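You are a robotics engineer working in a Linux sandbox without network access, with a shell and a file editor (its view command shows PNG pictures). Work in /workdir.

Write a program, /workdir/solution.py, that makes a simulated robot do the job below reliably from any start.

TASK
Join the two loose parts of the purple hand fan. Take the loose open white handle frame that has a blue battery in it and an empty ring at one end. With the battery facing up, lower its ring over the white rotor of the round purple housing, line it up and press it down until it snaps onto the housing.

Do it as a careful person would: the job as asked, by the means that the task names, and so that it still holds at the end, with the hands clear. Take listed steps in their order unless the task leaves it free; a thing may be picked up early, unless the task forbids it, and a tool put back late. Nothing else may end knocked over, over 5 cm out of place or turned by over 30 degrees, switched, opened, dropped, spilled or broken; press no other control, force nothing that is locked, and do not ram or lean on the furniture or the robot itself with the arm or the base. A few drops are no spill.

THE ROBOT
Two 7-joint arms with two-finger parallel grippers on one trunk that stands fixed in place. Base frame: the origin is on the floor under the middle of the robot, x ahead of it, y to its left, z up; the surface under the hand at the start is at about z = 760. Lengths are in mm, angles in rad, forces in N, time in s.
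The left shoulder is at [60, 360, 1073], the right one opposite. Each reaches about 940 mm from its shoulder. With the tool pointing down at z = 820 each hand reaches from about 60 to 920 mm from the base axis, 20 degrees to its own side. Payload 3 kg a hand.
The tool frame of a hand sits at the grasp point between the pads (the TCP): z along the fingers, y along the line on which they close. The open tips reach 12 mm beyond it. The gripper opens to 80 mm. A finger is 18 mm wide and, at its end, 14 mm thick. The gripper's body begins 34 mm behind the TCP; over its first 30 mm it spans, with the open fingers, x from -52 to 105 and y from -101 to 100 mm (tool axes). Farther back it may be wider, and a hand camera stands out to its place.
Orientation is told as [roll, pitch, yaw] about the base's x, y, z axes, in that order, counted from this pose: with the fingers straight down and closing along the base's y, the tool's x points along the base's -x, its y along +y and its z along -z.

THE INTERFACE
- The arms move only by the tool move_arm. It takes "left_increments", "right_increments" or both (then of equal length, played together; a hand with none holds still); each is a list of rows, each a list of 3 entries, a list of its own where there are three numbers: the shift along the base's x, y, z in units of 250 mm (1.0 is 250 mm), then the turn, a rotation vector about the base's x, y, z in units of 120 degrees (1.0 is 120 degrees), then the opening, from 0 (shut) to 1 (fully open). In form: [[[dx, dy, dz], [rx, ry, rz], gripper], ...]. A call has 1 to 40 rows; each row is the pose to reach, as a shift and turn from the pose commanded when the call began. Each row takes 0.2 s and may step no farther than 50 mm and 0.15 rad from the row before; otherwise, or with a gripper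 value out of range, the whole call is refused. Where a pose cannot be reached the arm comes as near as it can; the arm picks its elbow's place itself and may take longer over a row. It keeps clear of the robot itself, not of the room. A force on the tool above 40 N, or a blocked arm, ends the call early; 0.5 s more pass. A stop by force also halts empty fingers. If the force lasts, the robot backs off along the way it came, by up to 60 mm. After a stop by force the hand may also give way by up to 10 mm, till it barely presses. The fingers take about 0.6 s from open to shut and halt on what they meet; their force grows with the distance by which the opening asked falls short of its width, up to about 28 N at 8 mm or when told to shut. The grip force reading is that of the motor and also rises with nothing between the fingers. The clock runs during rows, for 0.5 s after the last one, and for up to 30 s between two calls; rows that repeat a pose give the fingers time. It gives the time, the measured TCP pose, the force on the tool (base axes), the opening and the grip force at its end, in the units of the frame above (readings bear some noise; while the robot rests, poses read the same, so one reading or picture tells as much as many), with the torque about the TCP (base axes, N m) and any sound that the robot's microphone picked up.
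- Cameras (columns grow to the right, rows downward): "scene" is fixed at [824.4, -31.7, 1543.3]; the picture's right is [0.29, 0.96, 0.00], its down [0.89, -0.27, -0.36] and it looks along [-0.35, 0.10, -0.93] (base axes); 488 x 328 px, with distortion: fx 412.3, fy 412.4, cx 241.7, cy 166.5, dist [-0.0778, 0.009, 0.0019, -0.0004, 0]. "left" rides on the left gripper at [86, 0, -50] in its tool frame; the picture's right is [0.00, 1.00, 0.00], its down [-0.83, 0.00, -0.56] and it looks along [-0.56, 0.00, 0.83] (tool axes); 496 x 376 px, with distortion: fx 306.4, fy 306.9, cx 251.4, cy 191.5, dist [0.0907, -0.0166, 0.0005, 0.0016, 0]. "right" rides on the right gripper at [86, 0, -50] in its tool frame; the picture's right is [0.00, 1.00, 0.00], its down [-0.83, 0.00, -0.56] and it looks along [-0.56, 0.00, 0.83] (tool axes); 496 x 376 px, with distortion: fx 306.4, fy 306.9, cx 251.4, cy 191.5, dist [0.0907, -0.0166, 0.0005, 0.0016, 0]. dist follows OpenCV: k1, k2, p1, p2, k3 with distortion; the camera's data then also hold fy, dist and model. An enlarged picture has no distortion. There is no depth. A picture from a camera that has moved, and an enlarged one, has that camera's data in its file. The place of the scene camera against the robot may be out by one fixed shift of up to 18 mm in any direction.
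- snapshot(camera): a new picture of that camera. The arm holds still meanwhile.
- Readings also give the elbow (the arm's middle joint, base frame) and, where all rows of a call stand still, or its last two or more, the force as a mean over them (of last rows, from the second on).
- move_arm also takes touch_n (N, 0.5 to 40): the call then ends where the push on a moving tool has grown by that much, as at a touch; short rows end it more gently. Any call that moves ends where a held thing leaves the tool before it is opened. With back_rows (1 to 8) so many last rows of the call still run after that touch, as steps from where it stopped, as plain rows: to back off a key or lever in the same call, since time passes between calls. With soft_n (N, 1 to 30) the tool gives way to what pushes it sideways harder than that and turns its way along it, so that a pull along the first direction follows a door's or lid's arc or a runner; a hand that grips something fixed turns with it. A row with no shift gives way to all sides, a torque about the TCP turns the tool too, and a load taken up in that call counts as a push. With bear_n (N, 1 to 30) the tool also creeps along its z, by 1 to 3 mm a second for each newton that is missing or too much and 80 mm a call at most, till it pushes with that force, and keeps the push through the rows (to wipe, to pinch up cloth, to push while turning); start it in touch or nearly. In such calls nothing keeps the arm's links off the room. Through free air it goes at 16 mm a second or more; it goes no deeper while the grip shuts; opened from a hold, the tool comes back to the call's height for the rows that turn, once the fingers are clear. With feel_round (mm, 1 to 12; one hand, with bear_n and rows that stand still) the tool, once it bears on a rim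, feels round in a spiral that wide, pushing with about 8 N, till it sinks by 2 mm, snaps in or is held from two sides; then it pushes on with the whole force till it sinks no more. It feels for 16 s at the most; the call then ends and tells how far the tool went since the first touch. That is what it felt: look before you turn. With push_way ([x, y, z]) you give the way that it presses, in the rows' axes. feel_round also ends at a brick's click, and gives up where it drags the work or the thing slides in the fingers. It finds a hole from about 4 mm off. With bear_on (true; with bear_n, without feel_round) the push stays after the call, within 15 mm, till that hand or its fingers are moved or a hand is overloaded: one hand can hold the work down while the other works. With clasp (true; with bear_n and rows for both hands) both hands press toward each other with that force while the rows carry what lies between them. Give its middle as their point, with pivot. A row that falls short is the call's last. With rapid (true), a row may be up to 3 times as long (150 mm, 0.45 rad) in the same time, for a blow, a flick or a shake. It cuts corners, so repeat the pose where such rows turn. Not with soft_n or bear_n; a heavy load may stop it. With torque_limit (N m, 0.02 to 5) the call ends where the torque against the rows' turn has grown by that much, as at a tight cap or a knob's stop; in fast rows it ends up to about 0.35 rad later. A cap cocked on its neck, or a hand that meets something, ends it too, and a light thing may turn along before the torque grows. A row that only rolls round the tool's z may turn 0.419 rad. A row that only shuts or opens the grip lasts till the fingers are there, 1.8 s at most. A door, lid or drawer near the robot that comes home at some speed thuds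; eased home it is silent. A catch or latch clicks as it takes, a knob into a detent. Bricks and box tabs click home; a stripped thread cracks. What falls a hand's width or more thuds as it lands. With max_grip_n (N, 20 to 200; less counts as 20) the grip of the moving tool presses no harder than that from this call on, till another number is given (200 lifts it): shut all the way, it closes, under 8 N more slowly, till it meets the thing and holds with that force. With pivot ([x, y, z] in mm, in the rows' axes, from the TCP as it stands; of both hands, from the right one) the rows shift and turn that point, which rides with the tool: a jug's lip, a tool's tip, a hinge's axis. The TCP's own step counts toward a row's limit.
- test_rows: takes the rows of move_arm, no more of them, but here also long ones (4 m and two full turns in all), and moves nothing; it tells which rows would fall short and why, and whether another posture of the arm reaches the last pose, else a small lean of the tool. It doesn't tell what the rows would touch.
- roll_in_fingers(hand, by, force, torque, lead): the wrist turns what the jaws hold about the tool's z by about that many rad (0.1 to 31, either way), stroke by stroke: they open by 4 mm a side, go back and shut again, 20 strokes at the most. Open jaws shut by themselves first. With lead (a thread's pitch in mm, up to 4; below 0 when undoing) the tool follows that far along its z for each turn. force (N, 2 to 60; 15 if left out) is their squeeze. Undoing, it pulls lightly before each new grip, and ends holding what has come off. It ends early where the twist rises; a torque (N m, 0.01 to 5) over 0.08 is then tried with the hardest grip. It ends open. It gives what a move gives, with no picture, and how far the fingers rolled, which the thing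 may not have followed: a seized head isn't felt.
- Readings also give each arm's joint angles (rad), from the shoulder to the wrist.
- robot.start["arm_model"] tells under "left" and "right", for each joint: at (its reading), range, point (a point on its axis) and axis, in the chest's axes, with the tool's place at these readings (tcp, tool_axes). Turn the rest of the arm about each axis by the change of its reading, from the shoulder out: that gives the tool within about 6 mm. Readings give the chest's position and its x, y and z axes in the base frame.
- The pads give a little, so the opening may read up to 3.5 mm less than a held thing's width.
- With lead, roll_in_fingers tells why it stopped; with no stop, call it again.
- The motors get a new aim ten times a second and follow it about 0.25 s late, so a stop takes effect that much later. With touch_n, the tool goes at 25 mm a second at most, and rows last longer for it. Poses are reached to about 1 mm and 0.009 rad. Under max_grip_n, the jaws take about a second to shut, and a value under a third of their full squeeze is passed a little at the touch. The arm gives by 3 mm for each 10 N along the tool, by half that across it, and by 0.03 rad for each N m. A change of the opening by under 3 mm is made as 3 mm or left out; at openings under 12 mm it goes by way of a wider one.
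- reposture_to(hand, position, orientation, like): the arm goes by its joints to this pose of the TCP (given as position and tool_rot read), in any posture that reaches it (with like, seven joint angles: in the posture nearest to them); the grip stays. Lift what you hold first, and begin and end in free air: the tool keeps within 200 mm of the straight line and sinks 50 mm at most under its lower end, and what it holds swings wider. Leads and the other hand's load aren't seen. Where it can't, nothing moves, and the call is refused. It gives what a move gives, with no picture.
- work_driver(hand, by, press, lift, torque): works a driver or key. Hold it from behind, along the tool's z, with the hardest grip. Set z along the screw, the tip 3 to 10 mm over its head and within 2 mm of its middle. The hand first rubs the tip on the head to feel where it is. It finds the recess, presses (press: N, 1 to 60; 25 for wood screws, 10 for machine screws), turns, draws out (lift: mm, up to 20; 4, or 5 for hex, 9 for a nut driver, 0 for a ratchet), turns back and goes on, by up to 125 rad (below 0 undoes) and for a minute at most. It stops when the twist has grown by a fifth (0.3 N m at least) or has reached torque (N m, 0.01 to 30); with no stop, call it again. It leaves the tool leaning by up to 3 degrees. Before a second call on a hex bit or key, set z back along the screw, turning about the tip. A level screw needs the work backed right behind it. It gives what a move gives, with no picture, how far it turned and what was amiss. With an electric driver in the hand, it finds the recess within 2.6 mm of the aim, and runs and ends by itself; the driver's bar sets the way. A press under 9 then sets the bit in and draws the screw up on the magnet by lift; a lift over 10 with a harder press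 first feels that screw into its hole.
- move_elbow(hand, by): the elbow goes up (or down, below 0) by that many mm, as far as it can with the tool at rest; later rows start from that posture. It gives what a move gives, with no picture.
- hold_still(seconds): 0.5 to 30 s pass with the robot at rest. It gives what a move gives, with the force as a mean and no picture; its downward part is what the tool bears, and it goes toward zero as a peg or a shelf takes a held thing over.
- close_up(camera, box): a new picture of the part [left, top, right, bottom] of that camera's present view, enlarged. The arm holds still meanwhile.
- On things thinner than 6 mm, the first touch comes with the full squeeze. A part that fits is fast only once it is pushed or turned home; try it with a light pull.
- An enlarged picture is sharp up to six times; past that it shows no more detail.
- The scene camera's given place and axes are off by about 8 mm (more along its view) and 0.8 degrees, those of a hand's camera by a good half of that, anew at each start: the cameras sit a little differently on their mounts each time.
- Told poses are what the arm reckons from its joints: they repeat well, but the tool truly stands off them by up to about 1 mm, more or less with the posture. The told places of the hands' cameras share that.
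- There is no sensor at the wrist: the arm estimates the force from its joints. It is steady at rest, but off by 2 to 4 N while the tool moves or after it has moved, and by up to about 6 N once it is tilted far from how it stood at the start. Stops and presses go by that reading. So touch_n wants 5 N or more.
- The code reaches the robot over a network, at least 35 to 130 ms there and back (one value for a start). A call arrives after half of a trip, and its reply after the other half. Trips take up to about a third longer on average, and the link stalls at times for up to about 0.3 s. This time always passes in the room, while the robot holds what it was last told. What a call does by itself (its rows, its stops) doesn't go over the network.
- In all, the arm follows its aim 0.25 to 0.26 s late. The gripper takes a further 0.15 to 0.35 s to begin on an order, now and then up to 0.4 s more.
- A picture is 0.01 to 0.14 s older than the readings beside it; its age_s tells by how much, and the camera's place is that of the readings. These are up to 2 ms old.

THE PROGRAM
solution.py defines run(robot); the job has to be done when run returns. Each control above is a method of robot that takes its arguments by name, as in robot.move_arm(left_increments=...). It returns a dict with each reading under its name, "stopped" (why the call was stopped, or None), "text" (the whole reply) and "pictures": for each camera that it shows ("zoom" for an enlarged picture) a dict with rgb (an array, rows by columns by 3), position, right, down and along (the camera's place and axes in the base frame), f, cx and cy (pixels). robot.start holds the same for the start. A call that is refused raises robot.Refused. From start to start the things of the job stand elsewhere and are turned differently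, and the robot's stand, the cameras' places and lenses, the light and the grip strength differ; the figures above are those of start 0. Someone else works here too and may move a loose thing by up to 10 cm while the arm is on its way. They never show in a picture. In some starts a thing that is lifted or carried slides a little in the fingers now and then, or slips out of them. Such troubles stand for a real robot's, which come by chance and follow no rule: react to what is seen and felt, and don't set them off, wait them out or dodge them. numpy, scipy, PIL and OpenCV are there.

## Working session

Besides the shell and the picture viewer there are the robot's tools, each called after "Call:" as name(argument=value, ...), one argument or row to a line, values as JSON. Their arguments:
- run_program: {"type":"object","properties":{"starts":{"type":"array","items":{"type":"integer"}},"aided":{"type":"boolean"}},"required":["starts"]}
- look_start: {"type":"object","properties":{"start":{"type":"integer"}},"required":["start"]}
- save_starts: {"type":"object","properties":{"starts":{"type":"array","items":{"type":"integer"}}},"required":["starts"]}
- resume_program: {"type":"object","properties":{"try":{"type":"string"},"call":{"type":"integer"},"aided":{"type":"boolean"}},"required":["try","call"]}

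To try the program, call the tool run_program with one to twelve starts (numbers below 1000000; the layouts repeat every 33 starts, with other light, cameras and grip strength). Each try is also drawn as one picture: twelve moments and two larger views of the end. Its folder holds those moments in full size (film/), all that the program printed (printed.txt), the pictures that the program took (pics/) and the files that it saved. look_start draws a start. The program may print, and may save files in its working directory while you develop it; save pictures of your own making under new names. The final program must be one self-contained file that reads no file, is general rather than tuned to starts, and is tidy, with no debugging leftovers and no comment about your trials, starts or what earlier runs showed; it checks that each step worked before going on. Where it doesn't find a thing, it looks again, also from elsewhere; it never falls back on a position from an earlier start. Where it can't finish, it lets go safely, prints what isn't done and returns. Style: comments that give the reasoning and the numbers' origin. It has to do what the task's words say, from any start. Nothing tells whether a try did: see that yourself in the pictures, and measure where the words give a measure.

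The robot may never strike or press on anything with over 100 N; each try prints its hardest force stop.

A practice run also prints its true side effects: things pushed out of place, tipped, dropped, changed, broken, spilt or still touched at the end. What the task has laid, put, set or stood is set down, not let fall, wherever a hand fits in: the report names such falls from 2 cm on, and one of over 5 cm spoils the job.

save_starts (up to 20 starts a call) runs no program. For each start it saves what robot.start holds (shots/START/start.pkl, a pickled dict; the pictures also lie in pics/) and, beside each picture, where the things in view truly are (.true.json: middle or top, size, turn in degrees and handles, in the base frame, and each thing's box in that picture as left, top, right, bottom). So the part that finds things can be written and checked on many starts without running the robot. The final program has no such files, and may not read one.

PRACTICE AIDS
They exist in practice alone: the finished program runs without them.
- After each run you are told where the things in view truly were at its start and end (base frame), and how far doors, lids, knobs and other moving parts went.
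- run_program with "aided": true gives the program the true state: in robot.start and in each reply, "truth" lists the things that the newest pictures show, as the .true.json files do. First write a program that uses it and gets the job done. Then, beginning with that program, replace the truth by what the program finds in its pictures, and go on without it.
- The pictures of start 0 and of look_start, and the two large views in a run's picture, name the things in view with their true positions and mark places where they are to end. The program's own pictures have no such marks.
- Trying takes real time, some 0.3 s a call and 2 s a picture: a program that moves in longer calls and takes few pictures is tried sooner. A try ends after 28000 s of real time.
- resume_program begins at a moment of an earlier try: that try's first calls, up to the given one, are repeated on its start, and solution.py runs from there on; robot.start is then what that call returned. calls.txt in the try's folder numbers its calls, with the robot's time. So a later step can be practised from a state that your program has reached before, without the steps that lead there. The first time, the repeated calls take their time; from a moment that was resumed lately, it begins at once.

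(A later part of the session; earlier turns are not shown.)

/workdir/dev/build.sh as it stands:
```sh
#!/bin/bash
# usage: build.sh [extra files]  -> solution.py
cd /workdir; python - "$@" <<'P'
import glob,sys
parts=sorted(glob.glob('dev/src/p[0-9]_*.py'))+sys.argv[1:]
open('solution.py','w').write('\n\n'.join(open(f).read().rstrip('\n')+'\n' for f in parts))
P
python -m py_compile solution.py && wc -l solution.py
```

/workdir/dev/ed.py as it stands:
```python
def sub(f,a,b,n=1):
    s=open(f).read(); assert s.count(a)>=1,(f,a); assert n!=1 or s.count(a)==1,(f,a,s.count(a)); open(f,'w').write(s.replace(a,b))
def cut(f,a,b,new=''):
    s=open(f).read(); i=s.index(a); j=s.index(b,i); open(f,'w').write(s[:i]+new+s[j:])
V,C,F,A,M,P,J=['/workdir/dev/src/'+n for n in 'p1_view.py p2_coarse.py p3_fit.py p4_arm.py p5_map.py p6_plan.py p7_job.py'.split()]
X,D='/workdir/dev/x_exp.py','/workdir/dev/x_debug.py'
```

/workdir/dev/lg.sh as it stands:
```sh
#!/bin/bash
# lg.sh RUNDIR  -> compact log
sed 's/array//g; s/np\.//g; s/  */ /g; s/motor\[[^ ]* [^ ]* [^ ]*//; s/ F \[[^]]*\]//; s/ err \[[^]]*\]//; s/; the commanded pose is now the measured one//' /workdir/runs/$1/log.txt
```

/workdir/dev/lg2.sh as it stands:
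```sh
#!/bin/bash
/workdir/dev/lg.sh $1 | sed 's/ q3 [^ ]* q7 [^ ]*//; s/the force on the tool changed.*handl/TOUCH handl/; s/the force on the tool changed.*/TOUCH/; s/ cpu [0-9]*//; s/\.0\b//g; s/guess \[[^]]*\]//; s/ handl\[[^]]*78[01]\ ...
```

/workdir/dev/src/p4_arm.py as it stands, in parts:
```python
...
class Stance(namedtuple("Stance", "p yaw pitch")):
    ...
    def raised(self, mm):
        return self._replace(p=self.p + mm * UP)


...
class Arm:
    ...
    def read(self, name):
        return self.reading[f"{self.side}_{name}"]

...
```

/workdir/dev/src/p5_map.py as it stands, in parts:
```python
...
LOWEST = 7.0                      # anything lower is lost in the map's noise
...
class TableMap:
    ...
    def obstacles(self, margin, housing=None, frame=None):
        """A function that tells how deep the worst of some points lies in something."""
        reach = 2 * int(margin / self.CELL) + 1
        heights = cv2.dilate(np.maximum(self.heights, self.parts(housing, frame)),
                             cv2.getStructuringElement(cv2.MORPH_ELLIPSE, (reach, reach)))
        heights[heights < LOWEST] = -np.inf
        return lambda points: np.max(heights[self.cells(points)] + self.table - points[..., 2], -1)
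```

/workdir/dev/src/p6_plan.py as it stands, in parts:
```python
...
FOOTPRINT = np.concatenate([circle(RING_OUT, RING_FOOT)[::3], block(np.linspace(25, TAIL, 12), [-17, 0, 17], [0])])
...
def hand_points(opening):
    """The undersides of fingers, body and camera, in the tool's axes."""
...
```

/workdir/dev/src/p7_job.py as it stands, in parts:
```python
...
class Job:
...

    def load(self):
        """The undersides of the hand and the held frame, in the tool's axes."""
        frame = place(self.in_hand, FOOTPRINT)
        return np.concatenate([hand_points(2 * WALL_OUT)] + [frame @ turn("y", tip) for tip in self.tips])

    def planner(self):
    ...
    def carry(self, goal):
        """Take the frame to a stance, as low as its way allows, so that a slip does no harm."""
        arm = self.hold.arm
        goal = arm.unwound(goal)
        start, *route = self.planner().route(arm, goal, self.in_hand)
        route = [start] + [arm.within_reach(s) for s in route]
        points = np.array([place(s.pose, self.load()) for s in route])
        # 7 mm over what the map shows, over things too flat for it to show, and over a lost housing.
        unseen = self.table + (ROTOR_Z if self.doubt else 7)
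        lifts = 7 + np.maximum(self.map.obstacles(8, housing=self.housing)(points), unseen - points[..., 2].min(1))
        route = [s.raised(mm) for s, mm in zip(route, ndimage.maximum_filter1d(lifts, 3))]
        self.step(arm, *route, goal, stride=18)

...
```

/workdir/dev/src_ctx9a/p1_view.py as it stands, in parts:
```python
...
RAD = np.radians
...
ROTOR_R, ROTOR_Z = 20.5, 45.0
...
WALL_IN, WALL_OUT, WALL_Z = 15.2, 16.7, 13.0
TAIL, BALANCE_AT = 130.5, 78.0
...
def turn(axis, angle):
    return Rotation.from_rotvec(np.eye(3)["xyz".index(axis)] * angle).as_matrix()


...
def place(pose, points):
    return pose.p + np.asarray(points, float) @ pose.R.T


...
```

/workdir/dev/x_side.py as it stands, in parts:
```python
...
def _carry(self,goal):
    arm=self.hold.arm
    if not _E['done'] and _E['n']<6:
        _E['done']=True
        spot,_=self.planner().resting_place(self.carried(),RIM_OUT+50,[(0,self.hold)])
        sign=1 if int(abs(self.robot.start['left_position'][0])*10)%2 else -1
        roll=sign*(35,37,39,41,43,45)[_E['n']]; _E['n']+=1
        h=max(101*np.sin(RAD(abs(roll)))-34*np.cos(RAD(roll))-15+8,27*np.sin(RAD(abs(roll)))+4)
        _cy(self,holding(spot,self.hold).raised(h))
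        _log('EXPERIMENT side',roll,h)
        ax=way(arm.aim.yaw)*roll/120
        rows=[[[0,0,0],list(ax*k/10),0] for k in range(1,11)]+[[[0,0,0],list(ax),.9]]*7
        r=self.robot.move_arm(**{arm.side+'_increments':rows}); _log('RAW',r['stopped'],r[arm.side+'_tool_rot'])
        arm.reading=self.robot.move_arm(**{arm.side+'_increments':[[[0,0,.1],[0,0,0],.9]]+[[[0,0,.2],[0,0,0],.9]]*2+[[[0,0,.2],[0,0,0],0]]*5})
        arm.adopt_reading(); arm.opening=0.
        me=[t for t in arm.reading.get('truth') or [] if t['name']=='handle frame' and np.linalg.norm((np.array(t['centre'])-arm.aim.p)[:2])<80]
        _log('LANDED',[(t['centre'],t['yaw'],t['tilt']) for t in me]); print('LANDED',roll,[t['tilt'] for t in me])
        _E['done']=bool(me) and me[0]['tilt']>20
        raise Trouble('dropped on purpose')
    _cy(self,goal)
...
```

Call:
run_program(
  starts=[23,17,22,56],
  aided=true,
)

```text
start 23: the program ran to its end; ended at 216 s after 114 calls; force stops 0; side effects: housing was pushed out of place; cooler was pushed out of place; picture: runs/037_start23/film.png
truly, at the start (base frame, mm): motor housing middle [705.0, -83.0, 773.0], turned 151.0 degrees; square hanging loop middle [593.0, -262.0, 761.0], turned 159.0 degrees; fan rotor middle [705.0, -83.0, 793.0], turned to 0.0 degrees (shut 0.0, open 360.0); screw tray middle [709.0, -396.0, 773.0], turned -131.0 degrees; battery cell middle [733.0, 3.0, 772.0], turned -135.0 degrees; motor plug middle [711.0, -22.0, 763.0], turned 139.0 degrees; screw tray middle [634.0, -443.0, 773.0], turned -129.0 degrees; motor lead middle [718.0, -44.0, 775.0]; round hanging loop middle [800.0, -147.0, 769.0], turned -115.0 degrees; cooling plate middle [751.0, -81.0, 762.0], turned 85.0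 degrees; handle frame middle [757.0, -22.0, 771.0], turned -135.0 degrees; fan button middle [755.0, -44.0, 768.0], slid to -0.0 (shut 0.0, open 1.0); rear shell middle [879.0, -185.0, 793.0], turned -115.0 degrees; handle frame middle [879.0, -185.0, 781.0], turned -115.0 degrees; fan rotor middle [924.0, -206.0, 796.0], turned to -0.0 degrees (shut 0.0, open 360.0); long carton flap middle [664.0, 336.0, 648.0], turned to 215.6 degrees (shut 0.0, open 180.0)
truly, at the end (base frame, mm): motor housing middle [707.0, -107.0, 776.0], turned 98.0 degrees; driver bit middle [504.0, -595.0, 778.0], turned to 0.0 degrees (shut 0.0, open 360.0); small screw middle [521.0, -524.0, 761.0], turned -149.0 degrees; small screw middle [521.0, -517.0, 761.0], turned 141.0 degrees; small screw middle [526.0, -507.0, 761.0], turned -124.0 degrees; driver lever middle [413.0, -550.0, 802.0], turned to -0.0 degrees (shut 0.0, open 7.0); screw tray middle [634.0, -443.0, 773.0], turned -129.0 degrees; electric screwdriver middle [405.0, -546.0, 778.0], turned -116.0 degrees; screw tray middle [709.0, -396.0, 773.0], turned -131.0 degrees; air speed tester middle [457.0, -821.0, 778.0], turned -135.0 degrees; rear shell middle [698.0, 587.0, 663.0], turned 135.0 degrees; rear shell middle [676.0, 635.0, 663.0], turned -45.0 degrees; square hanging loop middle [593.0, -262.0, 761.0], turned 159.0 degrees; rear shell middle [772.0, 516.0, 663.0], turned 135.0 degrees; rear shell middle [748.0, 563.0, 663.0], turned -45.0 degrees; rear shell middle [822.0, 493.0, 663.0], turned -44.0 degrees
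truly, parts that move: fan rotor turns from 0 (shut) to 360 (open) degrees: 0 at the start, 0 to 0 on the way, 0 at the end; fan button slides from 0 (shut) to 1 (open) mm: -0 at the start, -0 to -0 on the way, -0 at the end; fan rotor turns from 0 (shut) to 360 (open) degrees: -0 at the start, -0 to -0 on the way, -0 at the end; long carton flap turns from 0 (shut) to 180 (open) degrees: 215.6 at the start, 215.6 to 215.6 on the way, 215.6 at the end; fan rotor turns from 0 (shut) to 360 (open) degrees: 0 at the start, -0.2 to 109.4 on the way, 109.3 at the end; fan rotor turns from 0 (shut) to 360 (open) degrees: -0.2 at the start, -0.2 to -0.2 on the way, -0.2 at the end; fan rotor turns from 0 (shut) to 360 (open) degrees: 108.6 at the start, 108.6 to 108.6 on the way, 108.6 at the end; driver bit turns from 0 (shut) to 360 (open) degrees: 0 at the start, 0 to 0 on the way, 0 at the end
LANDED -35 [0]
Trouble: dropped on purpose.
Trouble: the right arm was stopped: stopped in row 5 (right hand): the held thing left the tool; the commanded pose is now the measured one.
The frame is snapped onto the housing.

start 17: the program ran to its end; ended at 274 s after 149 calls; force stops 0; side effects: none; picture: runs/037_start17/film.png
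truly, at the start (base frame, mm): motor housing middle [796.0, -328.0, 773.0], turned -120.0 degrees; small screw middle [514.0, -485.0, 761.0], turned 16.0 degrees; square hanging loop middle [629.0, -297.0, 761.0], turned 159.0 degrees; small screw middle [521.0, -508.0, 761.0], turned 36.0 degrees; small screw middle [529.0, -513.0, 761.0], turned -109.0 degrees; small screw middle [525.0, -515.0, 761.0], turned -123.0 degrees; small screw middle [505.0, -516.0, 761.0], turned -159.0 degrees; small screw middle [530.0, -522.0, 761.0], turned 71.0 degrees; small screw middle [536.0, -523.0, 761.0], turned 28.0 degrees; small screw middle [518.0, -521.0, 761.0], turned -118.0 degrees; small screw middle [523.0, -524.0, 761.0], turned 50.0 degrees; small screw middle [527.0, -529.0, 761.0], turned -23.0 degrees; small screw middle [544.0, -528.0, 761.0], turned -67.0 degrees; small screw middle [504.0, -529.0, 761.0], turned 36.0 degrees; small screw middle [518.0, -533.0, 761.0], turned 115.0 degrees; small screw middle [527.0, -534.0, 761.0], turned 150.0 degrees
truly, at the end (base frame, mm): motor housing middle [797.0, -328.0, 776.0], turned -120.0 degrees; driver bit middle [539.0, -630.0, 778.0], turned to 0.0 degrees (shut 0.0, open 360.0); small screw middle [561.0, -543.0, 761.0], turned -124.0 degrees; small screw middle [556.0, -553.0, 761.0], turned 141.0 degrees; small screw middle [554.0, -538.0, 761.0], turned 91.0 degrees; small screw middle [556.0, -560.0, 761.0], turned -149.0 degrees; small screw middle [552.0, -527.0, 761.0], turned -94.0 degrees; small screw middle [545.0, -539.0, 761.0], turned 81.0 degrees; small screw middle [544.0, -528.0, 761.0], turned -67.0 degrees; small screw middle [538.0, -534.0, 761.0], turned -6.0 degrees; small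 screw middle [537.0, -529.0, 761.0], turned 142.0 degrees; small screw middle [532.0, -542.0, 761.0], turned -166.0 degrees; small screw middle [536.0, -523.0, 761.0], turned 28.0 degrees; small screw middle [525.0, -536.0, 761.0], turned -26.0 degrees; small screw middle [527.0, -534.0, 761.0], turned 150.0 degrees; small screw middle [527.0, -529.0, 761.0], turned -23.0 degrees
truly, parts that move: fan rotor turns from 0 (shut) to 360 (open) degrees: 0 at the start, 0 to 0 on the way, 0 at the end; fan rotor turns from 0 (shut) to 360 (open) degrees: -0 at the start, -0 to -0 on the way, -0 at the end; fan button slides from 0 (shut) to 1 (open) mm: -0 at the start, -0 to -0 on the way, -0 at the end; fan rotor turns from 0 (shut) to 360 (open) degrees: 0 at the start, 0 to 0.2 on the way, 0 at the end; fan rotor turns from 0 (shut) to 360 (open) degrees: 0 at the start, 0 to 0.2 on the way, 0.2 at the end; driver lever turns from 0 (shut) to 7 (open) degrees: -0 at the start, -0 to -0 on the way, -0 at the end; driver bit turns from 0 (shut) to 360 (open) degrees: 0 at the start, 0 to 0 on the way, 0 at the end
LANDED -35 [0]
Trouble: dropped on purpose.
LANDED -37 [0]
Trouble: dropped on purpose.
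Trouble: the right arm was stopped: stopped in row 4 (right hand): the held thing left the tool; the commanded pose is now the measured one.
The frame is snapped onto the housing.

start 22: the program ran to its end; ended at 676 s after 305 calls; force stops 0; side effects: none; picture: runs/037_start22/film.png
truly, at the start (base frame, mm): motor housing middle [791.0, -320.0, 773.0], turned 83.0 degrees; rear shell middle [263.0, -650.0, 793.0], turned -131.0 degrees; fan rotor middle [301.0, -683.0, 796.0], turned to -0.0 degrees (shut 0.0, open 360.0); rear shell middle [190.0, -709.0, 793.0], turned -138.0 degrees; fan rotor middle [224.0, -746.0, 796.0], turned to -0.0 degrees (shut 0.0, open 360.0); fan button middle [263.0, -673.0, 780.0], slid to -0.0 (shut 0.0, open 1.0); hand fan middle [303.0, -685.0, 776.0], turned -131.0 degrees; handle frame middle [263.0, -650.0, 781.0], turned -131.0 degrees; hand fan middle [225.0, -748.0, 776.0], turned -138.0 degrees; handle frame middle [190.0, -709.0, 781.0], turned -138.0 degrees; air speed tester middle [457.0, -821.0, 778.0], turned -135.0 degrees; driver lever middle [413.0, -550.0, 802.0], turned to -0.0 degrees (shut 0.0, open 7.0); direction slide middle [358.0, -522.0, 799.0], slid to 0.0 (shut 0.0, open 6.0); electric screwdriver middle [405.0, -546.0, 778.0], turned -116.0 degrees; handle frame middle [116.0, -783.0, 781.0], turned -133.0 degrees; battery cell middle [91.0, -760.0, 777.0], turned -133.0 degrees
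truly, at the end (base frame, mm): motor housing middle [791.0, -320.0, 776.0], turned 83.0 degrees; driver bit middle [504.0, -595.0, 778.0], turned to 0.0 degrees (shut 0.0, open 360.0); small screw middle [521.0, -524.0, 761.0], turned -149.0 degrees; small screw middle [521.0, -517.0, 761.0], turned 141.0 degrees; small screw middle [526.0, -507.0, 761.0], turned -124.0 degrees; small screw middle [519.0, -503.0, 761.0], turned 91.0 degrees; driver lever middle [413.0, -550.0, 802.0], turned to -0.0 degrees (shut 0.0, open 7.0); screw tray middle [634.0, -443.0, 773.0], turned -129.0 degrees; electric screwdriver middle [405.0, -546.0, 778.0], turned -116.0 degrees; screw tray middle [709.0, -396.0, 773.0], turned -131.0 degrees; air speed tester middle [457.0, -821.0, 778.0], turned -135.0 degrees; rear shell middle [263.0, -650.0, 793.0], turned -131.0 degrees; fan rotor middle [793.0, -321.0, 796.0], turned to -0.4 degrees (shut 0.0, open 360.0); cooling plate middle [806.0, -360.0, 762.0], turned 23.0 degrees; cooling plate lead middle [802.0, -348.0, 767.0]; hand fan middle [303.0, -685.0, 776.0], turned -131.0 degrees
truly, parts that move: fan rotor turns from 0 (shut) to 360 (open) degrees: -0 at the start, -0 to -0 on the way, -0 at the end; fan rotor turns from 0 (shut) to 360 (open) degrees: -0 at the start, -0 to -0 on the way, -0 at the end; fan button slides from 0 (shut) to 1 (open) mm: -0 at the start, -0 to -0 on the way, -0 at the end; driver lever turns from 0 (shut) to 7 (open) degrees: -0 at the start, -0 to -0 on the way, -0 at the end; direction slide slides from 0 (shut) to 6 (open) mm: 0 at the start, 0 to 0 on the way, 0 at the end; fan rotor turns from 0 (shut) to 360 (open) degrees: 0 at the start, 0 to 0 on the way, -0 at the end; fan rotor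 turns from 0 (shut) to 360 (open) degrees: -0 at the start, -0 to -0 on the way, -0 at the end; long carton flap turns from 0 (shut) to 180 (open) degrees: 215.6 at the start, 215.6 to 215.6 on the way, 215.6 at the end
LANDED 35 [0]
Trouble: dropped on purpose.
LANDED 37 [0]
Trouble: dropped on purpose.
LANDED 39 [0]
Trouble: dropped on purpose.
LANDED 41 [0]
Trouble: dropped on purpose.
LANDED 43 [0]
Trouble: dropped on purpose.
Trouble: the right arm stopped on its way: out of reach.
Trouble: the right arm stopped on its way: out of reach.
Trouble: the right arm stopped on its way: out of reach.
Trouble: the right arm stopped on its way: out of reach.
Trouble: the right arm stopped on its way: out of reach.
Trouble: the right arm stopped on its way: out of reach.
Trouble: the right arm stopped on its way: out of reach.
LANDED 45 [0]
Trouble: dropped on purpose.
The frame is snapped onto the housing.

start 56: the program ran to its end; ended at 478 s after 255 calls; force stops 0; side effects: none; picture: runs/037_start56/film.png
truly, at the start (base frame, mm): motor housing middle [705.0, -83.0, 773.0], turned 151.0 degrees; square hanging loop middle [593.0, -262.0, 761.0], turned 159.0 degrees; small screw middle [600.0, -429.0, 780.0], turned -48.0 degrees; small screw middle [593.0, -430.0, 780.0], turned -53.0 degrees; small screw middle [585.0, -431.0, 780.0], turned -77.0 degrees; small screw middle [608.0, -435.0, 780.0], turned -56.0 degrees; small screw middle [600.0, -436.0, 780.0], turned -75.0 degrees; small screw middle [593.0, -437.0, 780.0], turned -103.0 degrees; small screw middle [604.0, -439.0, 780.0], turned -117.0 degrees; small screw middle [586.0, -438.0, 780.0], turned -100.0 degrees; small screw middle [597.0, -440.0, 780.0],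 turned -72.0 degrees; small screw middle [615.0, -442.0, 780.0], turned -71.0 degrees; small screw middle [608.0, -443.0, 780.0], turned -112.0 degrees; small screw middle [590.0, -441.0, 780.0], turned -84.0 degrees; small screw middle [601.0, -443.0, 780.0], turned -127.0 degrees; handle screw middle [579.0, -439.0, 779.0], turned -135.0 degrees
truly, at the end (base frame, mm): motor housing middle [706.0, -81.0, 776.0], turned 151.0 degrees; driver bit middle [504.0, -595.0, 778.0], turned to 0.0 degrees (shut 0.0, open 360.0); small screw middle [521.0, -524.0, 761.0], turned -149.0 degrees; small screw middle [526.0, -507.0, 761.0], turned -124.0 degrees; driver lever middle [413.0, -550.0, 802.0], turned to -0.0 degrees (shut 0.0, open 7.0); screw tray middle [634.0, -443.0, 773.0], turned -129.0 degrees; electric screwdriver middle [405.0, -546.0, 778.0], turned -116.0 degrees; screw tray middle [709.0, -396.0, 773.0], turned -131.0 degrees; air speed tester middle [457.0, -821.0, 778.0], turned -135.0 degrees; square hanging loop middle [593.0, -262.0, 761.0], turned 159.0 degrees; rear shell middle [772.0, 516.0, 663.0], turned 135.0 degrees; rear shell middle [748.0, 563.0, 663.0], turned -45.0 degrees; rear shell middle [822.0, 493.0, 663.0], turned -44.0 degrees; long carton flap middle [664.0, 336.0, 648.0], turned to 215.6 degrees (shut 0.0, open 180.0)
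truly, parts that move: fan rotor turns from 0 (shut) to 360 (open) degrees: 0 at the start, -0.1 to 0 on the way, -0.1 at the end; fan button slides from 0 (shut) to 1 (open) mm: -0 at the start, -0 to -0 on the way, -0 at the end; fan rotor turns from 0 (shut) to 360 (open) degrees: -0 at the start, -0 to -0 on the way, -0 at the end; fan rotor turns from 0 (shut) to 360 (open) degrees: -0 at the start, -0 to -0 on the way, -0 at the end; long carton flap turns from 0 (shut) to 180 (open) degrees: 215.6 at the start, 215.6 to 215.6 on the way, 215.6 at the end; fan rotor turns from 0 (shut) to 360 (open) degrees: -0.1 at the start, -0.1 to -0.1 on the way, -0.1 at the end; driver bit turns from 0 (shut) to 360 (open) degrees: 0 at the start, 0 to 0 on the way, 0 at the end; driver lever turns from 0 (shut) to 7 (open) degrees: -0 at the start, -0 to -0 on the way, -0 at the end
LANDED -35 [0]
Trouble: dropped on purpose.
LANDED -37 [0]
Trouble: dropped on purpose.
LANDED -39 [0]
Trouble: dropped on purpose.
LANDED -41 [0]
Trouble: dropped on purpose.
LANDED -43 [0]
Trouble: dropped on purpose.
LANDED -45 [0]
Trouble: dropped on purpose.
The frame is snapped onto the housing.
```

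```bash
cd /workdir; dev/lg2.sh 037_start23 230 | sed -n '/LANDED/,$p' | head -90
```

```text
LANDED [([785, -276, 771], 106, 0)]
clear_hands t 44.9
 move r 3 [ 787.9 -263.7 869.78] [14.34 -0.28] gap 0  handl[785, -276, 771]/106/0
recover_frame t 54.3
 battery (([ 733.55, -287.03, 759.78, 0. , 0. , 15.26]), -1)
 move r 5 [ 794.96 -227.07 921.14] [120. 34.14] gap 79.5  handl[785, -276, 771]/106/0
 battery (([ 734.25, -288.34, 759.78, 0. , 0. , 15.52]), -1)
 fit_frame  -> (([ 733.39, -288.21, 760.39, 0.3 , 0.05, 15.31]), 0.93, 266)
look_round t 63.2
inspect_housing t 73.9
 move r 8 [681.04 -68.65 861.14] [120. 34.14] gap 79.5  handl[785, -276, 771]/106/0
 fit_housing  -> (([ 705.13, -106.9 , 759.46, 0.01, 0. , 8.42]), 0.98, 196)
 move r 17 [ 694.37 -108.19 872.18] [195. 10.] gap 79.5  handl[785, -276, 771]/106/0
 fit_housing  -> (([ 704.97, -106.98, 760. , -0.04, 0.03, 8.42]), 0.96, 184)
 learn [ 705.06 -107.02 759.77 0. 0. 8.43] L [0. 0. 0. 0. 0. 0.] R [-1.19 3.25 -4.14 -0.06 -0.02 -0. ] table 759.77
 PLAN (0, 'right', 0, True, None) room 0
pick_frame t 87.2
 move r 20 [ 760.26 -267.78 927.58] [67.63 0. ] gap 79.5  handl[785, -276, 771]/106/0
 move r 10 [ 787.45 -275.57 851.88] [16. 12.] gap 79.5  handl[785, -276, 771]/106/0
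 fit_frame  -> (([ 734.57, -288.61, 759.63, -0. , -0.05, 15.37]), 0.82, 266)
 learn [ 734.55 -288.62 759.77 0. 0. 15.37] L [0. 0. 0. 0. 0. 0.] R [-1.19 3.28 -4.17 -0.05 -0.02 -0. ] table 759.77
 move r 3 [ 788.55 -273.77 845.27] [15.37 0. ] gap 45.6  handl[785, -276, 771]/106/0
 move r 2 [ 788.55 -273.77 800.27] [15.37 0. ] gap 45.6  handl[785, -276, 771]/106/0
 move r 6 [ 788.55 -273.77 775.27] [15.37 0. ] gap 45.6  handl[785, -276, 771]/106/0
 move r 5 [ 788.55 -273.77 775.27] [15.37 0. ] gap 33  handl[784, -275, 771]/106/0
 REST (([ 754.55, -298.62, 759.77, 0. , 0. , 15.37]), 'right', 0, 56)
carry t 111
 move r 5 [ 808.55 -283.77 801.9 ] [15.37 0. ] gap 0 stopped in row 5 (right hand): the held thing left the tool  handl[801, -286, 771]/105/0
clear_hands t 113.9
 move r 6 [ 808.5 -284.4 869.77] [15.81 0.11] gap 0  handl[801, -286, 771]/105/0
recover_frame t 115.7
 battery (([ 750.01, -297.96, 759.77, 0. , 0. , 15.02]), 1)
 move r 5 [ 811.52 -238.34 921.14] [120. 34.14] gap 80.1  handl[801, -286, 771]/105/0
 battery (([ 750.96, -298.04, 759.77, 0. , 0. , 15.02]), 1)
 fit_frame  -> (([ 750.22, -298.24, 760.5 , 0.48, 0.03, 14.74]), 0.93, 266)
look_round t 124.7
inspect_housing t 132.8
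 move r 8 [681.51 -67.68 861.14] [120. 34.14] gap 80.1  handl[801, -286, 771]/105/0
 fit_housing  -> (([ 704.81, -106.96, 759.63, 0.01, 0.01, 8.47]), 0.98, 196)
 move r 17 [ 694.84 -107.22 872.18] [195. 10.] gap 80.1  handl[801, -286, 771]/105/0
 fit_housing  -> (([ 705.21, -106.44, 760.39, -0.04, 0.03, 8.47]), 0.98, 184)
 learn [ 704.81 -106.7 759.78 0. 0. 8.48] L [0. 0. 0. 0. 0. 0.] R [-1.18 3.4 -4.08 -0.05 -0.03 -0. ] table 759.78
 PLAN (0, 'right', 0, True, None) room 0
pick_frame t 146.8
 move r 20 [ 777.41 -276.64 927.58] [67.63 0. ] gap 80.1  handl[801, -286, 771]/105/0
 move r 10 [ 804.41 -284.08 851.89] [16. 12.] gap 80.1  handl[801, -286, 771]/105/0
 fit_frame  -> (([ 751.84, -298.41, 759.54, -0.01, -0.06, 14.78]), 0.85, 266)
 learn [ 751.82 -298.42 759.78 0. 0. 14.78] L [0. 0. 0. 0. 0. 0.] R [-1.18 3.43 -4.1 -0.04 -0.03 -0. ] table 759.78
 move r 3 [ 805.96 -284.13 845.28] [14.78 0. ] gap 45.9  handl[801, -286, 771]/105/0
 move r 2 [ 805.96 -284.13 800.28] [14.78 0. ] gap 45.9  handl[801, -286, 771]/105/0
 move r 6 [ 805.96 -284.13 775.28] [14.78 0. ] gap 45.9  handl[801, -286, 771]/105/0
 move r 5 [ 805.96 -284.13 775.28] [14.78 0. ] gap 33  handl[802, -286, 771]/105/0
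carry t 167
 move r 20 [ 714.62 -160.01 827.13] [ 8.48 -0. ] gap 33  handl[710, -162, 822]/99/6
 move r 7 [760.21 -98.45 830.28] [ 8.48 -0. ] gap 33 ('ring-h', ([ 0.4 , -0.02, 54.79, 0.11, -0.11, 0.12]))  handl[756, -100, 825]/99/6
lower_ring t 174.1
line_up t 174.1
 fit_held_frame  -> (([ 703.21, -107.26, 820.06, 0.16, 6.38, 8.61]), 0.84, 174)
 fit_housing  -> (([ 705.13, -106.8 , 759.48, -0. , -0. , 8.48]), 0.92, 74)
 move r 2 [760.71 -98.31 831.39] [ 8.34 -6.38] gap 33 ('ring-h', ([-0.01, 0.2 , 55.48, -0.24, 0.19, -0.03]))  handl[757, -99, 826]/99/0
 fit_held_frame  -> (([ 705.42, -106.76, 815.25, -0.15, 0.12, 8.45]), 0.93, 180)
 fit_housing  -> (([ 705.26, -106.71, 759.25, 0. , -0. , 8.48]), 0.87, 63)
 move r 3 [760.52 -98.26 825.04] [ 8.37 -6.5 ] gap 33 ('ring-h', ([ 0.11, -0.37, 48.57, -0.15, 0.12, -0.03]))  handl[757, -100, 819]/98/0
 move r 6 [760.32 -97.91 804.58] [ 8.4 -6.61] gap 33 ('ring-h', ([-0.53, 0.29, 28.18, 0.14, -0.17, 0.01]))  handl[757, -99, 799]/99/0
 move r 3 [760.93 -98.1 799.23] [ 8.39 -6.44] gap 33 ('ring-h', ([-0.09, -0.18, 22.88, 0.14, -0.17, 0.01]))  handl[757, -99, 794]/99/0
 move r 2 [761.04 -97.89 796.18] [ 8.39 -6.28] gap 33 ('ring-h', ([ 0.33, 0.26, 19.65, 0.14, 0. , 0.01]))  handl[758, -99, 790]/99/0
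seat_ring t 180.5
 move r 6 [760.75 -98.18 789.53] [ 8.38 -6.28] gap 33 ('ring-h', ([ 0.28, 0.5 , 16.78, 0.31, 0.23, -0.09]))  handl[758, -99, 787]/98/0
 fit_held_frame  -> (([ 706.02, -105.95, 776.78, 0.47, 0.25, 8.39]), 0.9, 178)
 move r 4 [759.9 -98.79 785.77] [ 8.47 -6.53] gap 33 ('ring-h', ([ 0.99, 0.41, 15.91, 0.76, 0.36, -0.12]))  handl[758, -99, 786]/98/1
 move r 16 [759.9 -98.79 785.77] [ 8.47 -6.53] gap 33 ('ring-h', ([ 0.03, -0.59, 12.59, 0.3 , 0.13, 0.01]))  handl[757, -100, 783]/98/2
 fit_held_frame  -> (([ 704.83, -107.12, 774.53, 0.58, 2.08, 8.49]), 0.77, 180)
let_go t 187.6
 move r 5 [759.9 -98.79 785.77] [ 8.47 -6.53] gap 45.9  handl[757, -100, 780]/99/7
 move r 6 [759.9 -98.79 820.77] [ 8.47 -6.53] gap 45.9  handl[757, -100, 780]/99/7
press_ring t 192.3
see_frame_on_housing t 192.3
 move r 17 [ 748.67 -140.79 871.78] [-60. 34.14] gap 80.1  handl[757, -100, 780]/99/7
 fit_frame  -> (([ 705.55, -106.75, 777.14, 0. , 5.96, 8.02]), 0.96, 186)
 move r 16 [ 706.4 -106.63 827.38] [8.02 0. ] gap 45.9  handl[757, -100, 780]/99/7
 move r 3 [ 706.4 -106.63 811.38] [8.02 0. ] gap 45.9  handl[757, -100, 780]/99/7
 move r 20 [ 706.4 -106.63 781.82] [8.02 0. ] gap 45.9 stopped in row 16 (right hand): TOUCH handl[756, -100, 783]/97/0
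 move r 5 [ 706.4 -106.63 832.38] [8.02 0. ] gap 45.9  handl[759, -100, 781]/97/7
see_frame_on_housing t 207.6
 move r 16 [ 749.84 -140.89 871.78] [-60. 34.14] gap 80.1  handl[759, -100, 781]/97/7
 fit_frame  -> (([ 706.81, -105.71, 777.51, -0.38, 6.24, 6.84]), 0.95, 186)
clear_hands t 211.4
 move r 15 [ 577. -548.2 1029.78] [-20. 0.] gap 80.1 
end t 215.7
```

```bash
cd /workdir; tail -n +$(grep -n "EXPERIMENT side 43" runs/037_start22/log.txt | cut -d: -f1) runs/037_start22/log.txt | sed 's/motor\[.*//' | head -75 | cut -c1-330
```

```text
EXPERIMENT side 43 37.01580851126055
RAW None [0.372, 0.0, 2.999]
LANDED [([776.0, -94.0, 771.0], -101.0, 0)]
clear_hands t 479.1 cpu 192
recover_frame t 479.1 cpu 192
survey t 479.1 cpu 192
     move r 8 [ 697.37  -70.27 1070.08] [165.    34.14] err [  75.53  -10.13 -207.98] F [-1.3, -0.3, 0.1] gap 80.0 q3 0.195 q7 -2.559 out of reach   
['right hand out of reach, approached as far as the arm can: row 2 (row 2: joint 4 at its end (1 is at the shoulder); short by 2.0 mm and 0.14 rad)']
clear_hands t 485.5 cpu 192
recover_frame t 485.5 cpu 192
survey t 485.5 cpu 192
     move r 8 [ 697.37  -70.27 1070.08] [165.    34.14] err [  76.03   -8.93 -208.18] F [-2.8, -0.4, 0.7] gap 80.0 q3 0.22 q7 -2.56 out of reach   
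['right hand out of reach, approached as far as the arm can: row 1 (row 1: joint 4 at its end (1 is at the shoulder); short by 1.0 mm and 0.122 rad)']
clear_hands t 486.4 cpu 192
recover_frame t 486.4 cpu 192
survey t 486.4 cpu 192
     move r 8 [ 697.37  -70.27 1070.08] [165.    34.14] err [  77.53   -8.43 -208.18] F [-1.8, 0.3, 1.2] gap 80.0 q3 0.346 q7 -2.557 out of reach   
['right hand out of reach, approached as far as the arm can: row 1 (row 1: joint 4 at its end (1 is at the shoulder); short by 1.0 mm and 0.105 rad)']
clear_hands t 487.3 cpu 192
recover_frame t 487.3 cpu 192
survey t 487.3 cpu 192
     move r 8 [ 697.37  -70.27 1070.08] [165.    34.14] err [  78.73   -8.43 -208.28] F [-2.3, 0.2, 1.4] gap 80.0 q3 0.417 q7 -2.557 out of reach   
['right hand out of reach, approached as far as the arm can: row 1 (row 1: joint 4 at its end (1 is at the shoulder); short by 1.0 mm and 0.105 rad)']
clear_hands t 488.2 cpu 192
recover_frame t 488.2 cpu 192
survey t 488.2 cpu 192
     move r 8 [ 697.37  -70.27 1070.08] [165.    34.14] err [  79.33   -7.33 -208.18] F [-1.3, 0.5, 1.9] gap 80.0 q3 0.503 q7 -2.559 out of reach   
['right hand out of reach, approached as far as the arm can: row 1 (row 1: joint 4 at its end (1 is at the shoulder); short by 1.0 mm and 0.105 rad)']
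clear_hands t 489.1 cpu 192
recover_frame t 489.1 cpu 192
survey t 489.1 cpu 192
     move r 8 [ 697.37  -70.27 1070.08] [165.    34.14] err [  80.33   -6.93 -208.28] F [-2.7, -0.5, 0.2] gap 80.0 q3 0.59 q7 -2.557 out of reach   
['right hand out of reach, approached as far as the arm can: row 1 (row 1: joint 4 at its end (1 is at the shoulder); short by 1.0 mm and 0.087 rad)']
clear_hands t 490.0 cpu 193
recover_frame t 490.0 cpu 193
survey t 490.0 cpu 193
     move r 8 [ 697.37  -70.27 1070.08] [165.    34.14] err [  81.73   -6.63 -208.28] F [-2.3, 0.4, 0.3] gap 80.0 q3 0.712 q7 -2.559 out of reach   
['right hand out of reach, approached as far as the arm can: row 1 (row 1: joint 4 at its end (1 is at the shoulder); short by 1.0 mm and 0.087 rad)']
clear_hands t 490.9 cpu 193
     move r 20 [ 650.78 -375.93 1004.13] [50.15  0.  ] err [ 129.62  299.73 -142.63] F [-1.5, 0.4, 1.3] gap 80.0 q3 0.796 q7 -2.562 out of reach   
['right hand out of reach, approached as far as the arm can: row 1 (row 1: joint 4 at its end (1 is at the shoulder); short by 1.0 mm and 0.07 rad)']
recover_frame t 491.6 cpu 193
survey t 491.6 cpu 193
     move r 13 [ 750.17 -123.08 1070.08] [-75.    34.14] err [ 0.23  0.68 -0.08] F [-2.2, -1.0, 2.1] gap 80.0 q3 0.23 q7 1.405    
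     move r 3 [ 723.82 -176.98 1070.08] [-75.    34.14] err [-0.52  0.28 -0.18] F [-1.7, -0.3, 2.8] gap 80.0 q3 0.215 q7 1.302    
     move r 3 [ 696.27  -96.72 1070.08] [-75.    34.14] err [-0.27 -0.18  0.42] F [-3.1, -2.5, 2.2] gap 80.0 q3 0.251 q7 1.389    
   battery (array([ 827.21, -101.17,  759.71,    0.  ,    0.  ,  169.92]), -1)
     move r 6 [ 753.69 -127.76  921.07] [-75.    34.14] err [-0.39 -0.14 -0.07] F [-2.4, -1.7, 2.3] gap 80.0 q3 0.216 q7 1.26    
   battery (array([ 825.82, -102.89,  759.71,    0.  ,    0.  ,  169.32]), 1)
   fit_frame guess [ 825.82 -102.89  759.71    0.      0.    169.32] -> (array([ 826.89, -102.68,  759.91,   -0.38,   -0.15,  169.43]), 0.93, 243)
look_round t 504.2 cpu 198
survey t 504.2 cpu 198
     move r 9 [ 791.62 -363.4  1070.08] [-90.    34.14] err [-0.62  0.2   0.52] F [-3.3, -1.3, 0.9] gap 80.0 q3 0.105 q7 1.33    
     move r 3 [ 748.99 -405.62 1070.08] [-90.    34.14] err [-0.19  0.22  0.42] F [-2.7, -1.3, 1.0] gap 80.0 q3 0.086 q7 1.227    
     move r 3 [ 749.39 -320.77 1070.08] [-90.    34.14] err [-0.49  0.67  0.32] F [-2.5, -1.5, 0.7] gap 80.0 q3 0.12 q7 1.314    
inspect_housing t 514.8 cpu 199
     move r 8 [ 793.62 -363.4   861.07] [-90.    34.14] err [-0.02  0.9  -0.27] F [-3.3, -1.9, 2.8] gap 80.0 q3 0.136 q7 1.154    
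   fit_housing guess [ 793.62 -320.28  759.71    0.      0.      0.  ] -> (array([ 791.51, -320.15,  759.48,   -0.  ,    0.  ,   -6.7 ]), 0.97, 196)
     move r 17 [ 801.84 -322.49  872.11] [-15.  10.] err [-0.04  0.49 -0.71] F [-2.6, -1.5, 1.7] gap 80.0 q3 0.103 q7 0.319    
   fit_housing guess [ 791.51 -320.15  759.48   -0.      0.     -6.7 ] -> (array([ 791.68, -320.46,  759.83,    0.01,   -0.  ,   -6.7 ]), 0.93, 184)
   learn [ 791.62 -320.3   759.77    0.      0.     -6.7 ] L [0. 0. 0. 0. 0. 0.] R [-2.39  2.62 -9.21 -0.12 -0.05 -0.  ] table 759.77
survey t 522.0 cpu 200
     move r 16 [ 777.74 -136.62 1070.15] [-90.    34.14] err [-0.24 -0.08  0.25] F [-2.2, -0.6, 0.3] gap 80.0 q3 0.117 q7 1.56    
     move r 3 [ 749.84 -189.74 1070.15] [-90.    34.14] err [-0.24  0.24  0.15] F [-3.1, -0.9, 1.3] gap 80.0 q3 0.103 q7 1.457    
     move r 3 [ 724.62 -108.72 1070.15] [-90.    34.14] err [-0.32  0.72  0.35] F [-2.6, -2.0, 0.4] gap 80.0 q3 0.14 q7 1.55    
survey t 528.8 cpu 200
survey t 528.8 cpu 200
survey t 528.8 cpu 208
     move r 10 [ 855.51 -428.49 1070.15] [-135.     34.14] err [-0.01  0.39  0.15] F [-2.3, -1.8, 1.1] gap 80.0 q3 -0.093 q7 1.883    
     move r 3 [ 809.6  -467.12 1070.15] [-135.     34.14] err [-0.1   0.22  0.55] F [-0.8, -1.0, -1.0] gap 80.0 q3 -0.099 q7 1.772    
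     move r 3 [ 816.88 -382.58 1070.15] [-135.     34.14] err [-0.28  0.88  0.45] F [-2.5, -1.9, -0.8] gap 80.0 q3 -0.077 q7 1.878    
  PLAN (1.5, 'right', 0, True, None) room 0
pick_frame t 541.7 cpu 222
     move r 20 [ 797.54 -254.53  981.88] [-1.54  0.  ] err [-0.04  0.83  0.52] F [-1.9, 0.7, 1.4] gap 80.0 q3 0.106 q7 0.213    
     move r 20 [ 776.96 -118.29  887.98] [140.45   7.64] err [ 0.14  0.39 -0.28] F [-2.7, -1.4, 0.3] gap 80.0 q3 0.464 q7 -1.831    
```

View /workdir/runs/037_start23/film.png

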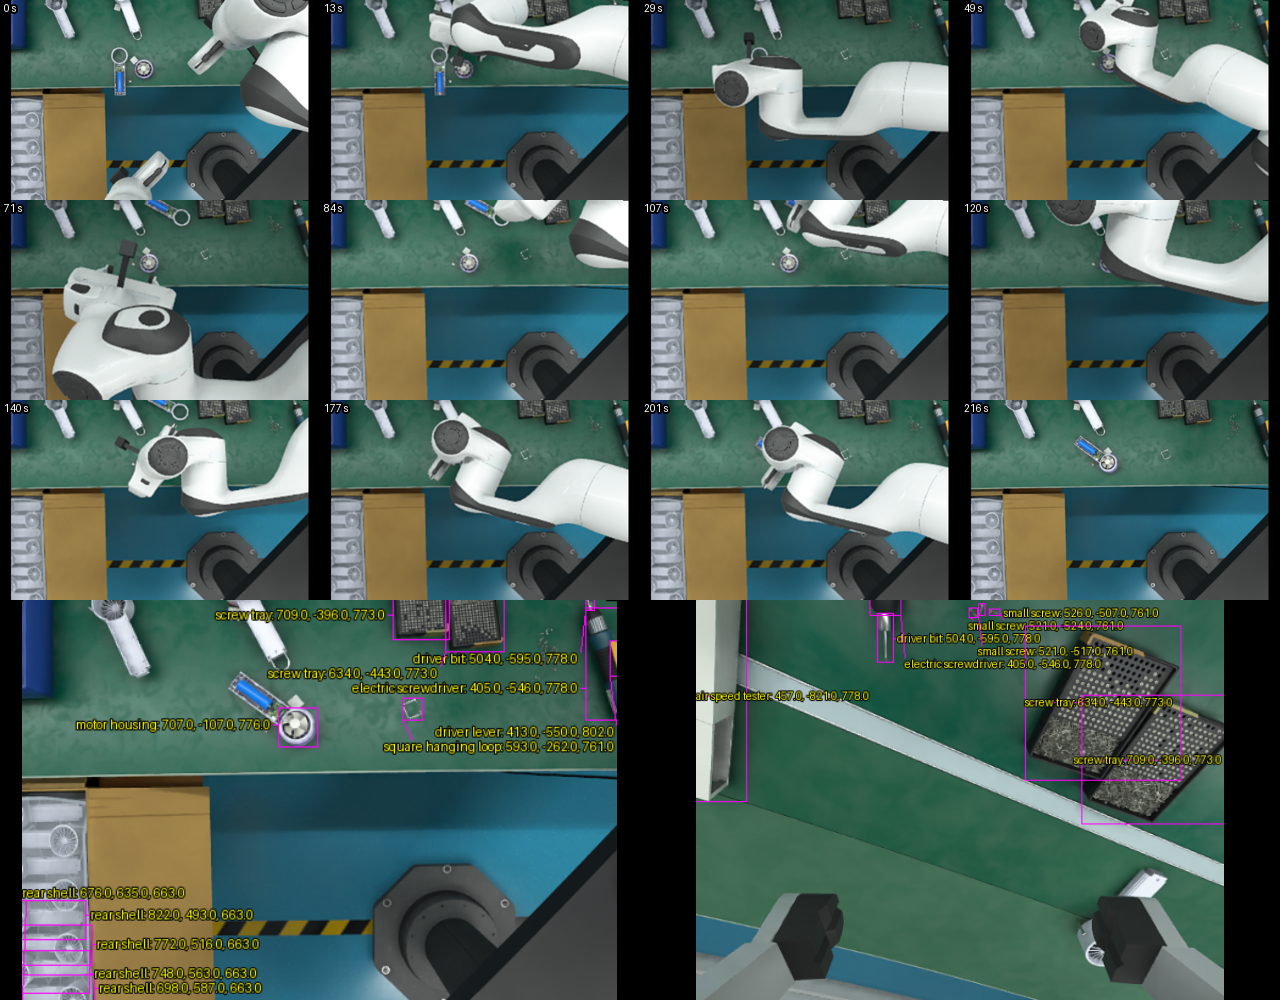

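```bash
cd /workdir; sed -n '1,/LANDED/p' runs/037_start23/log.txt | sed -n '/PLAN/,$p' | cut -c1-330; ls runs/037_start23/film; sed -n 14,30p runs/037_start23/calls.txt
```

```text
  PLAN (0.0, 'right', 0, True, None) room 0
pick_frame t 19.8 cpu 9
   COOLER ('motor plug', (711.0, -22.0, 763.0), 139.0, 0)
   COOLER ('cooling plate', (751.0, -81.0, 762.0), 85.0, 0)
     move r 20 [753.72 -19.1  851.89] [136.  12.] err [-0.12  0.5   0.61] F [-1.7, 1.4, 0.2] gap 80.1 q3 0.368 q7 -1.592    motor[705.0, -83.0, 773.0]/151.0/0 handl[757.0, -22.0, 771.0]/-135.0/0
     move r 1 [753.72 -19.1  851.89] [136.  12.] err [-0.42  0.3   0.01] F [-1.6, 1.0, -0.4] gap 80.1 q3 0.368 q7 -1.592    motor[705.0, -83.0, 773.0]/151.0/0 handl[757.0, -22.0, 771.0]/-135.0/0
   fit_frame guess [794.   -58.   759.78   0.     0.   136.  ] -> (array([792.47, -57.3 , 759.62,   0.01,  -0.04, 134.77]), 0.84, 266)
   learn [792.49 -57.31 759.78   0.     0.   134.76] L [0. 0. 0. 0. 0. 0.] R [-1.26  3.34 -4.11 -0.06 -0.02 -0.  ] table 759.78
     move r 3 [753.05 -17.55 845.28] [134.76   0.  ] err [-0.25  0.05  0.12] F [-0.1, 0.7, 0.7] gap 45.9 q3 0.461 q7 -1.707    motor[705.0, -83.0, 773.0]/151.0/0 handl[757.0, -22.0, 771.0]/-135.0/0
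     move r 2 [753.05 -17.55 800.28] [134.76   0.  ] err [-0.55 -0.15 -0.18] F [-2.7, -0.5, -0.7] gap 45.9 q3 0.44 q7 -1.703    motor[705.0, -83.0, 773.0]/151.0/0 handl[757.0, -22.0, 771.0]/-135.0/0
   COOLER ('motor plug', (711.0, -22.0, 763.0), 139.0, 1)
     move r 6 [753.05 -17.55 775.28] [134.76   0.  ] err [ 0.05 -0.05  0.32] F [-0.5, -0.4, -0.3] gap 45.9 q3 0.429 q7 -1.707    motor[705.0, -83.0, 773.0]/151.0/0 handl[757.0, -22.0, 771.0]/-135.0/0
     move r 5 [753.05 -17.55 775.28] [134.76   0.  ] err [ 0.05 -0.15  0.42] F [0.1, -0.4, 0.5] gap 33.0 q3 0.429 q7 -1.707    motor[705.0, -83.0, 773.0]/151.0/0 handl[757.0, -22.0, 771.0]/-135.0/0
  REST (array([ 733.86, -277.72,  759.78,    0.  ,    0.  ,   14.76]), 'right', 0, 56.0)
carry t 36.5 cpu 11
   COOLER ('cooling plate', (742.0, -131.0, 763.0), 98.0, 4)
   COOLER ('motor plug', (742.0, -70.0, 764.0), 112.0, 14)
     move r 20 [ 711.21 -205.42  791.42] [21.82  0.  ] err [ 0.49 -0.08  0.48] F [-0.8, 0.2, 1.3] gap 33.0 q3 0.127 q7 -0.061    motor[706.0, -107.0, 773.0]/99.0/0 handl[709.0, -208.0, 783.0]/113.0/9
     move r 9 [ 788.01 -263.45  798.36] [14.76  0.  ] err [0.09 0.05 0.04] F [-1.0, 0.7, -1.9] gap 32.7 q3 0.096 q7 -0.075    motor[706.0, -107.0, 773.0]/99.0/0 handl[784.0, -265.0, 786.0]/105.0/4
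EXPERIMENT side -35 23.08005056562993
RAW None [-0.602, -0.002, 0.253]
LANDED [([785.0, -276.0, 771.0], 106.0, 0)]
00_0s.png
01_13s.png
02_29s.png
03_49s.png
04_71s.png
05_84s.png
06_107s.png
07_120s.png
08_140s.png
09_177s.png
10_201s.png
11_216s.png
14 30.0 s snapshot
15 32.0 s move_arm
16 32.9 s move_arm
17 34.7 s move_arm
18 36.5 s move_arm
19 42.5 s move_arm
20 44.9 s move_arm
21 49.3 s move_arm
22 52.3 s move_arm
23 54.3 s move_arm
24 58.8 s move_arm
25 58.9 s snapshot
26 60.1 s move_arm
27 60.1 s snapshot
28 61.3 s move_arm
29 61.4 s snapshot
30 63.2 s move_arm
```

```bash
cd /workdir; cat > /tmp/e6.py <<'P'
exec(open('dev/ed.py').read())
sub(J,'''    def load(self):
        """The undersides of the hand and the held frame, in the tool's axes."""
        frame = place(self.in_hand, FOOTPRINT)
        return np.concatenate([hand_points(2 * WALL_OUT)] + [frame @ turn("y", tip) for tip in self.tips])
''','''    def load(self, sag=0.):
        """The undersides of the hand and the held frame, in the tool's axes; its heavy end may sag."""
        frame = place(self.in_hand, FOOTPRINT)
        tips = [*self.tips, sag * np.sign(self.hold.at - BALANCE_AT)]
        return np.concatenate([hand_points(2 * WALL_OUT)] + [frame @ turn("y", tip) for tip in tips])
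''')
cut(J,'''        points = np.array([place(s.pose, self.load()) for s in route])''','''        route = [s.raised(mm)''','''        # It keeps 7 mm over what the map shows, even if it slides in the fingers on the way,
        # and as much over things too flat for the map and over a housing that has been lost.
        level, sagging = (np.array([place(s.pose, self.load(sag)) for s in route]) for sag in (0., RAD(22)))
        unseen = self.table + (ROTOR_Z if self.doubt else LOWEST)
        lifts = 7 + np.maximum(self.map.obstacles(8, housing=self.housing)(sagging), unseen - level[..., 2].min(1))
''')
s=open('dev/x_side.py').read()
s=s.replace("(35,37,39,41,43,45)","(48,50,52,54,56,58)")
open('dev/x_side.py','w').write(s)
P
python /tmp/e6.py; dev/build.sh dev/x_debug.py dev/x_side.py; cat dev/t_slips2.py | head -30; grep -ho "handl\[[^]]*\]/[-0-9.]*/[0-9]*" runs/03[5-7]*/log.txt | awk -F/ '{print $3}' | sort -n | uniq -c | tr '\n' ';'
```

```text
1805 solution.py
import glob,re,sys,os,numpy as np
from collections import Counter,defaultdict
S=defaultdict(Counter)
for a in sys.argv[1:]:
  for d in sorted(glob.glob('/workdir/runs/%s'%a)):
    if not os.path.exists(d+'/log.txt'): continue
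    L=open(d+'/log.txt').read().split('\n'); ph=None; picks=[]; cur=None; relay=False
    for l in L:
        if l and not l.startswith(' '):
            ph=l.split()[0]
            if ph=='pass_frame_on': relay=True
            if ph in('pick_frame','lay_frame_flat'): cur=dict(relay=relay or ph!='pick_frame',lean=None,out='ok',tilt=0,rows=0); picks.append(cur); relay=False
            if ph=='let_go' or ph=='look_round': cur=None
        if cur is None: continue
        m=re.match(r'\s+move . (\d+) \[[^]]*\] \[\s*(\S+)\s+(\S+)\s*\]',l)
        if m and ph=='carry':
            if cur['lean'] is None: cur['lean']=round(float(m.group(3)))
            if 'left the tool' in l: cur['out']='OUT@%d'%(cur['rows']+int(re.search(r'row (\d+)',l).group(1)))
            cur['rows']+=int(m.group(1))
        elif m and 'left the tool' in l: cur['out']='OUT-'+ph
        if 'fit_held_frame' in l and cur['out']=='ok':
            if 'None' in l: cur['out']='nofit'
            else:
                v=[float(x) for x in re.search(r'array\(\[([^]]*)\]',l).group(1).split(',')]
                if abs(v[4])>3 and ph=='line_up': cur['out']='tip%.0f'%v[4]
    picks=[p for p in picks if p['lean'] is not None]
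    if any(p['out']!='ok' for p in picks): print(os.path.basename(d),' '.join('%s%d:%s'%('R' if p['relay'] else '',p['lean'],p['out']) for p in picks))
    for p in picks: S[('R' if p['relay'] else 'J',p['lean']<-10)][re.sub(r'[-@\d].*','',p['out'])]+=1
for k,v in S.items(): print(k,dict(v))
    661 0;     16 1;      2 2;      2 3;      4 4;      2 6;     50 7;     10 8;      1 9;
```

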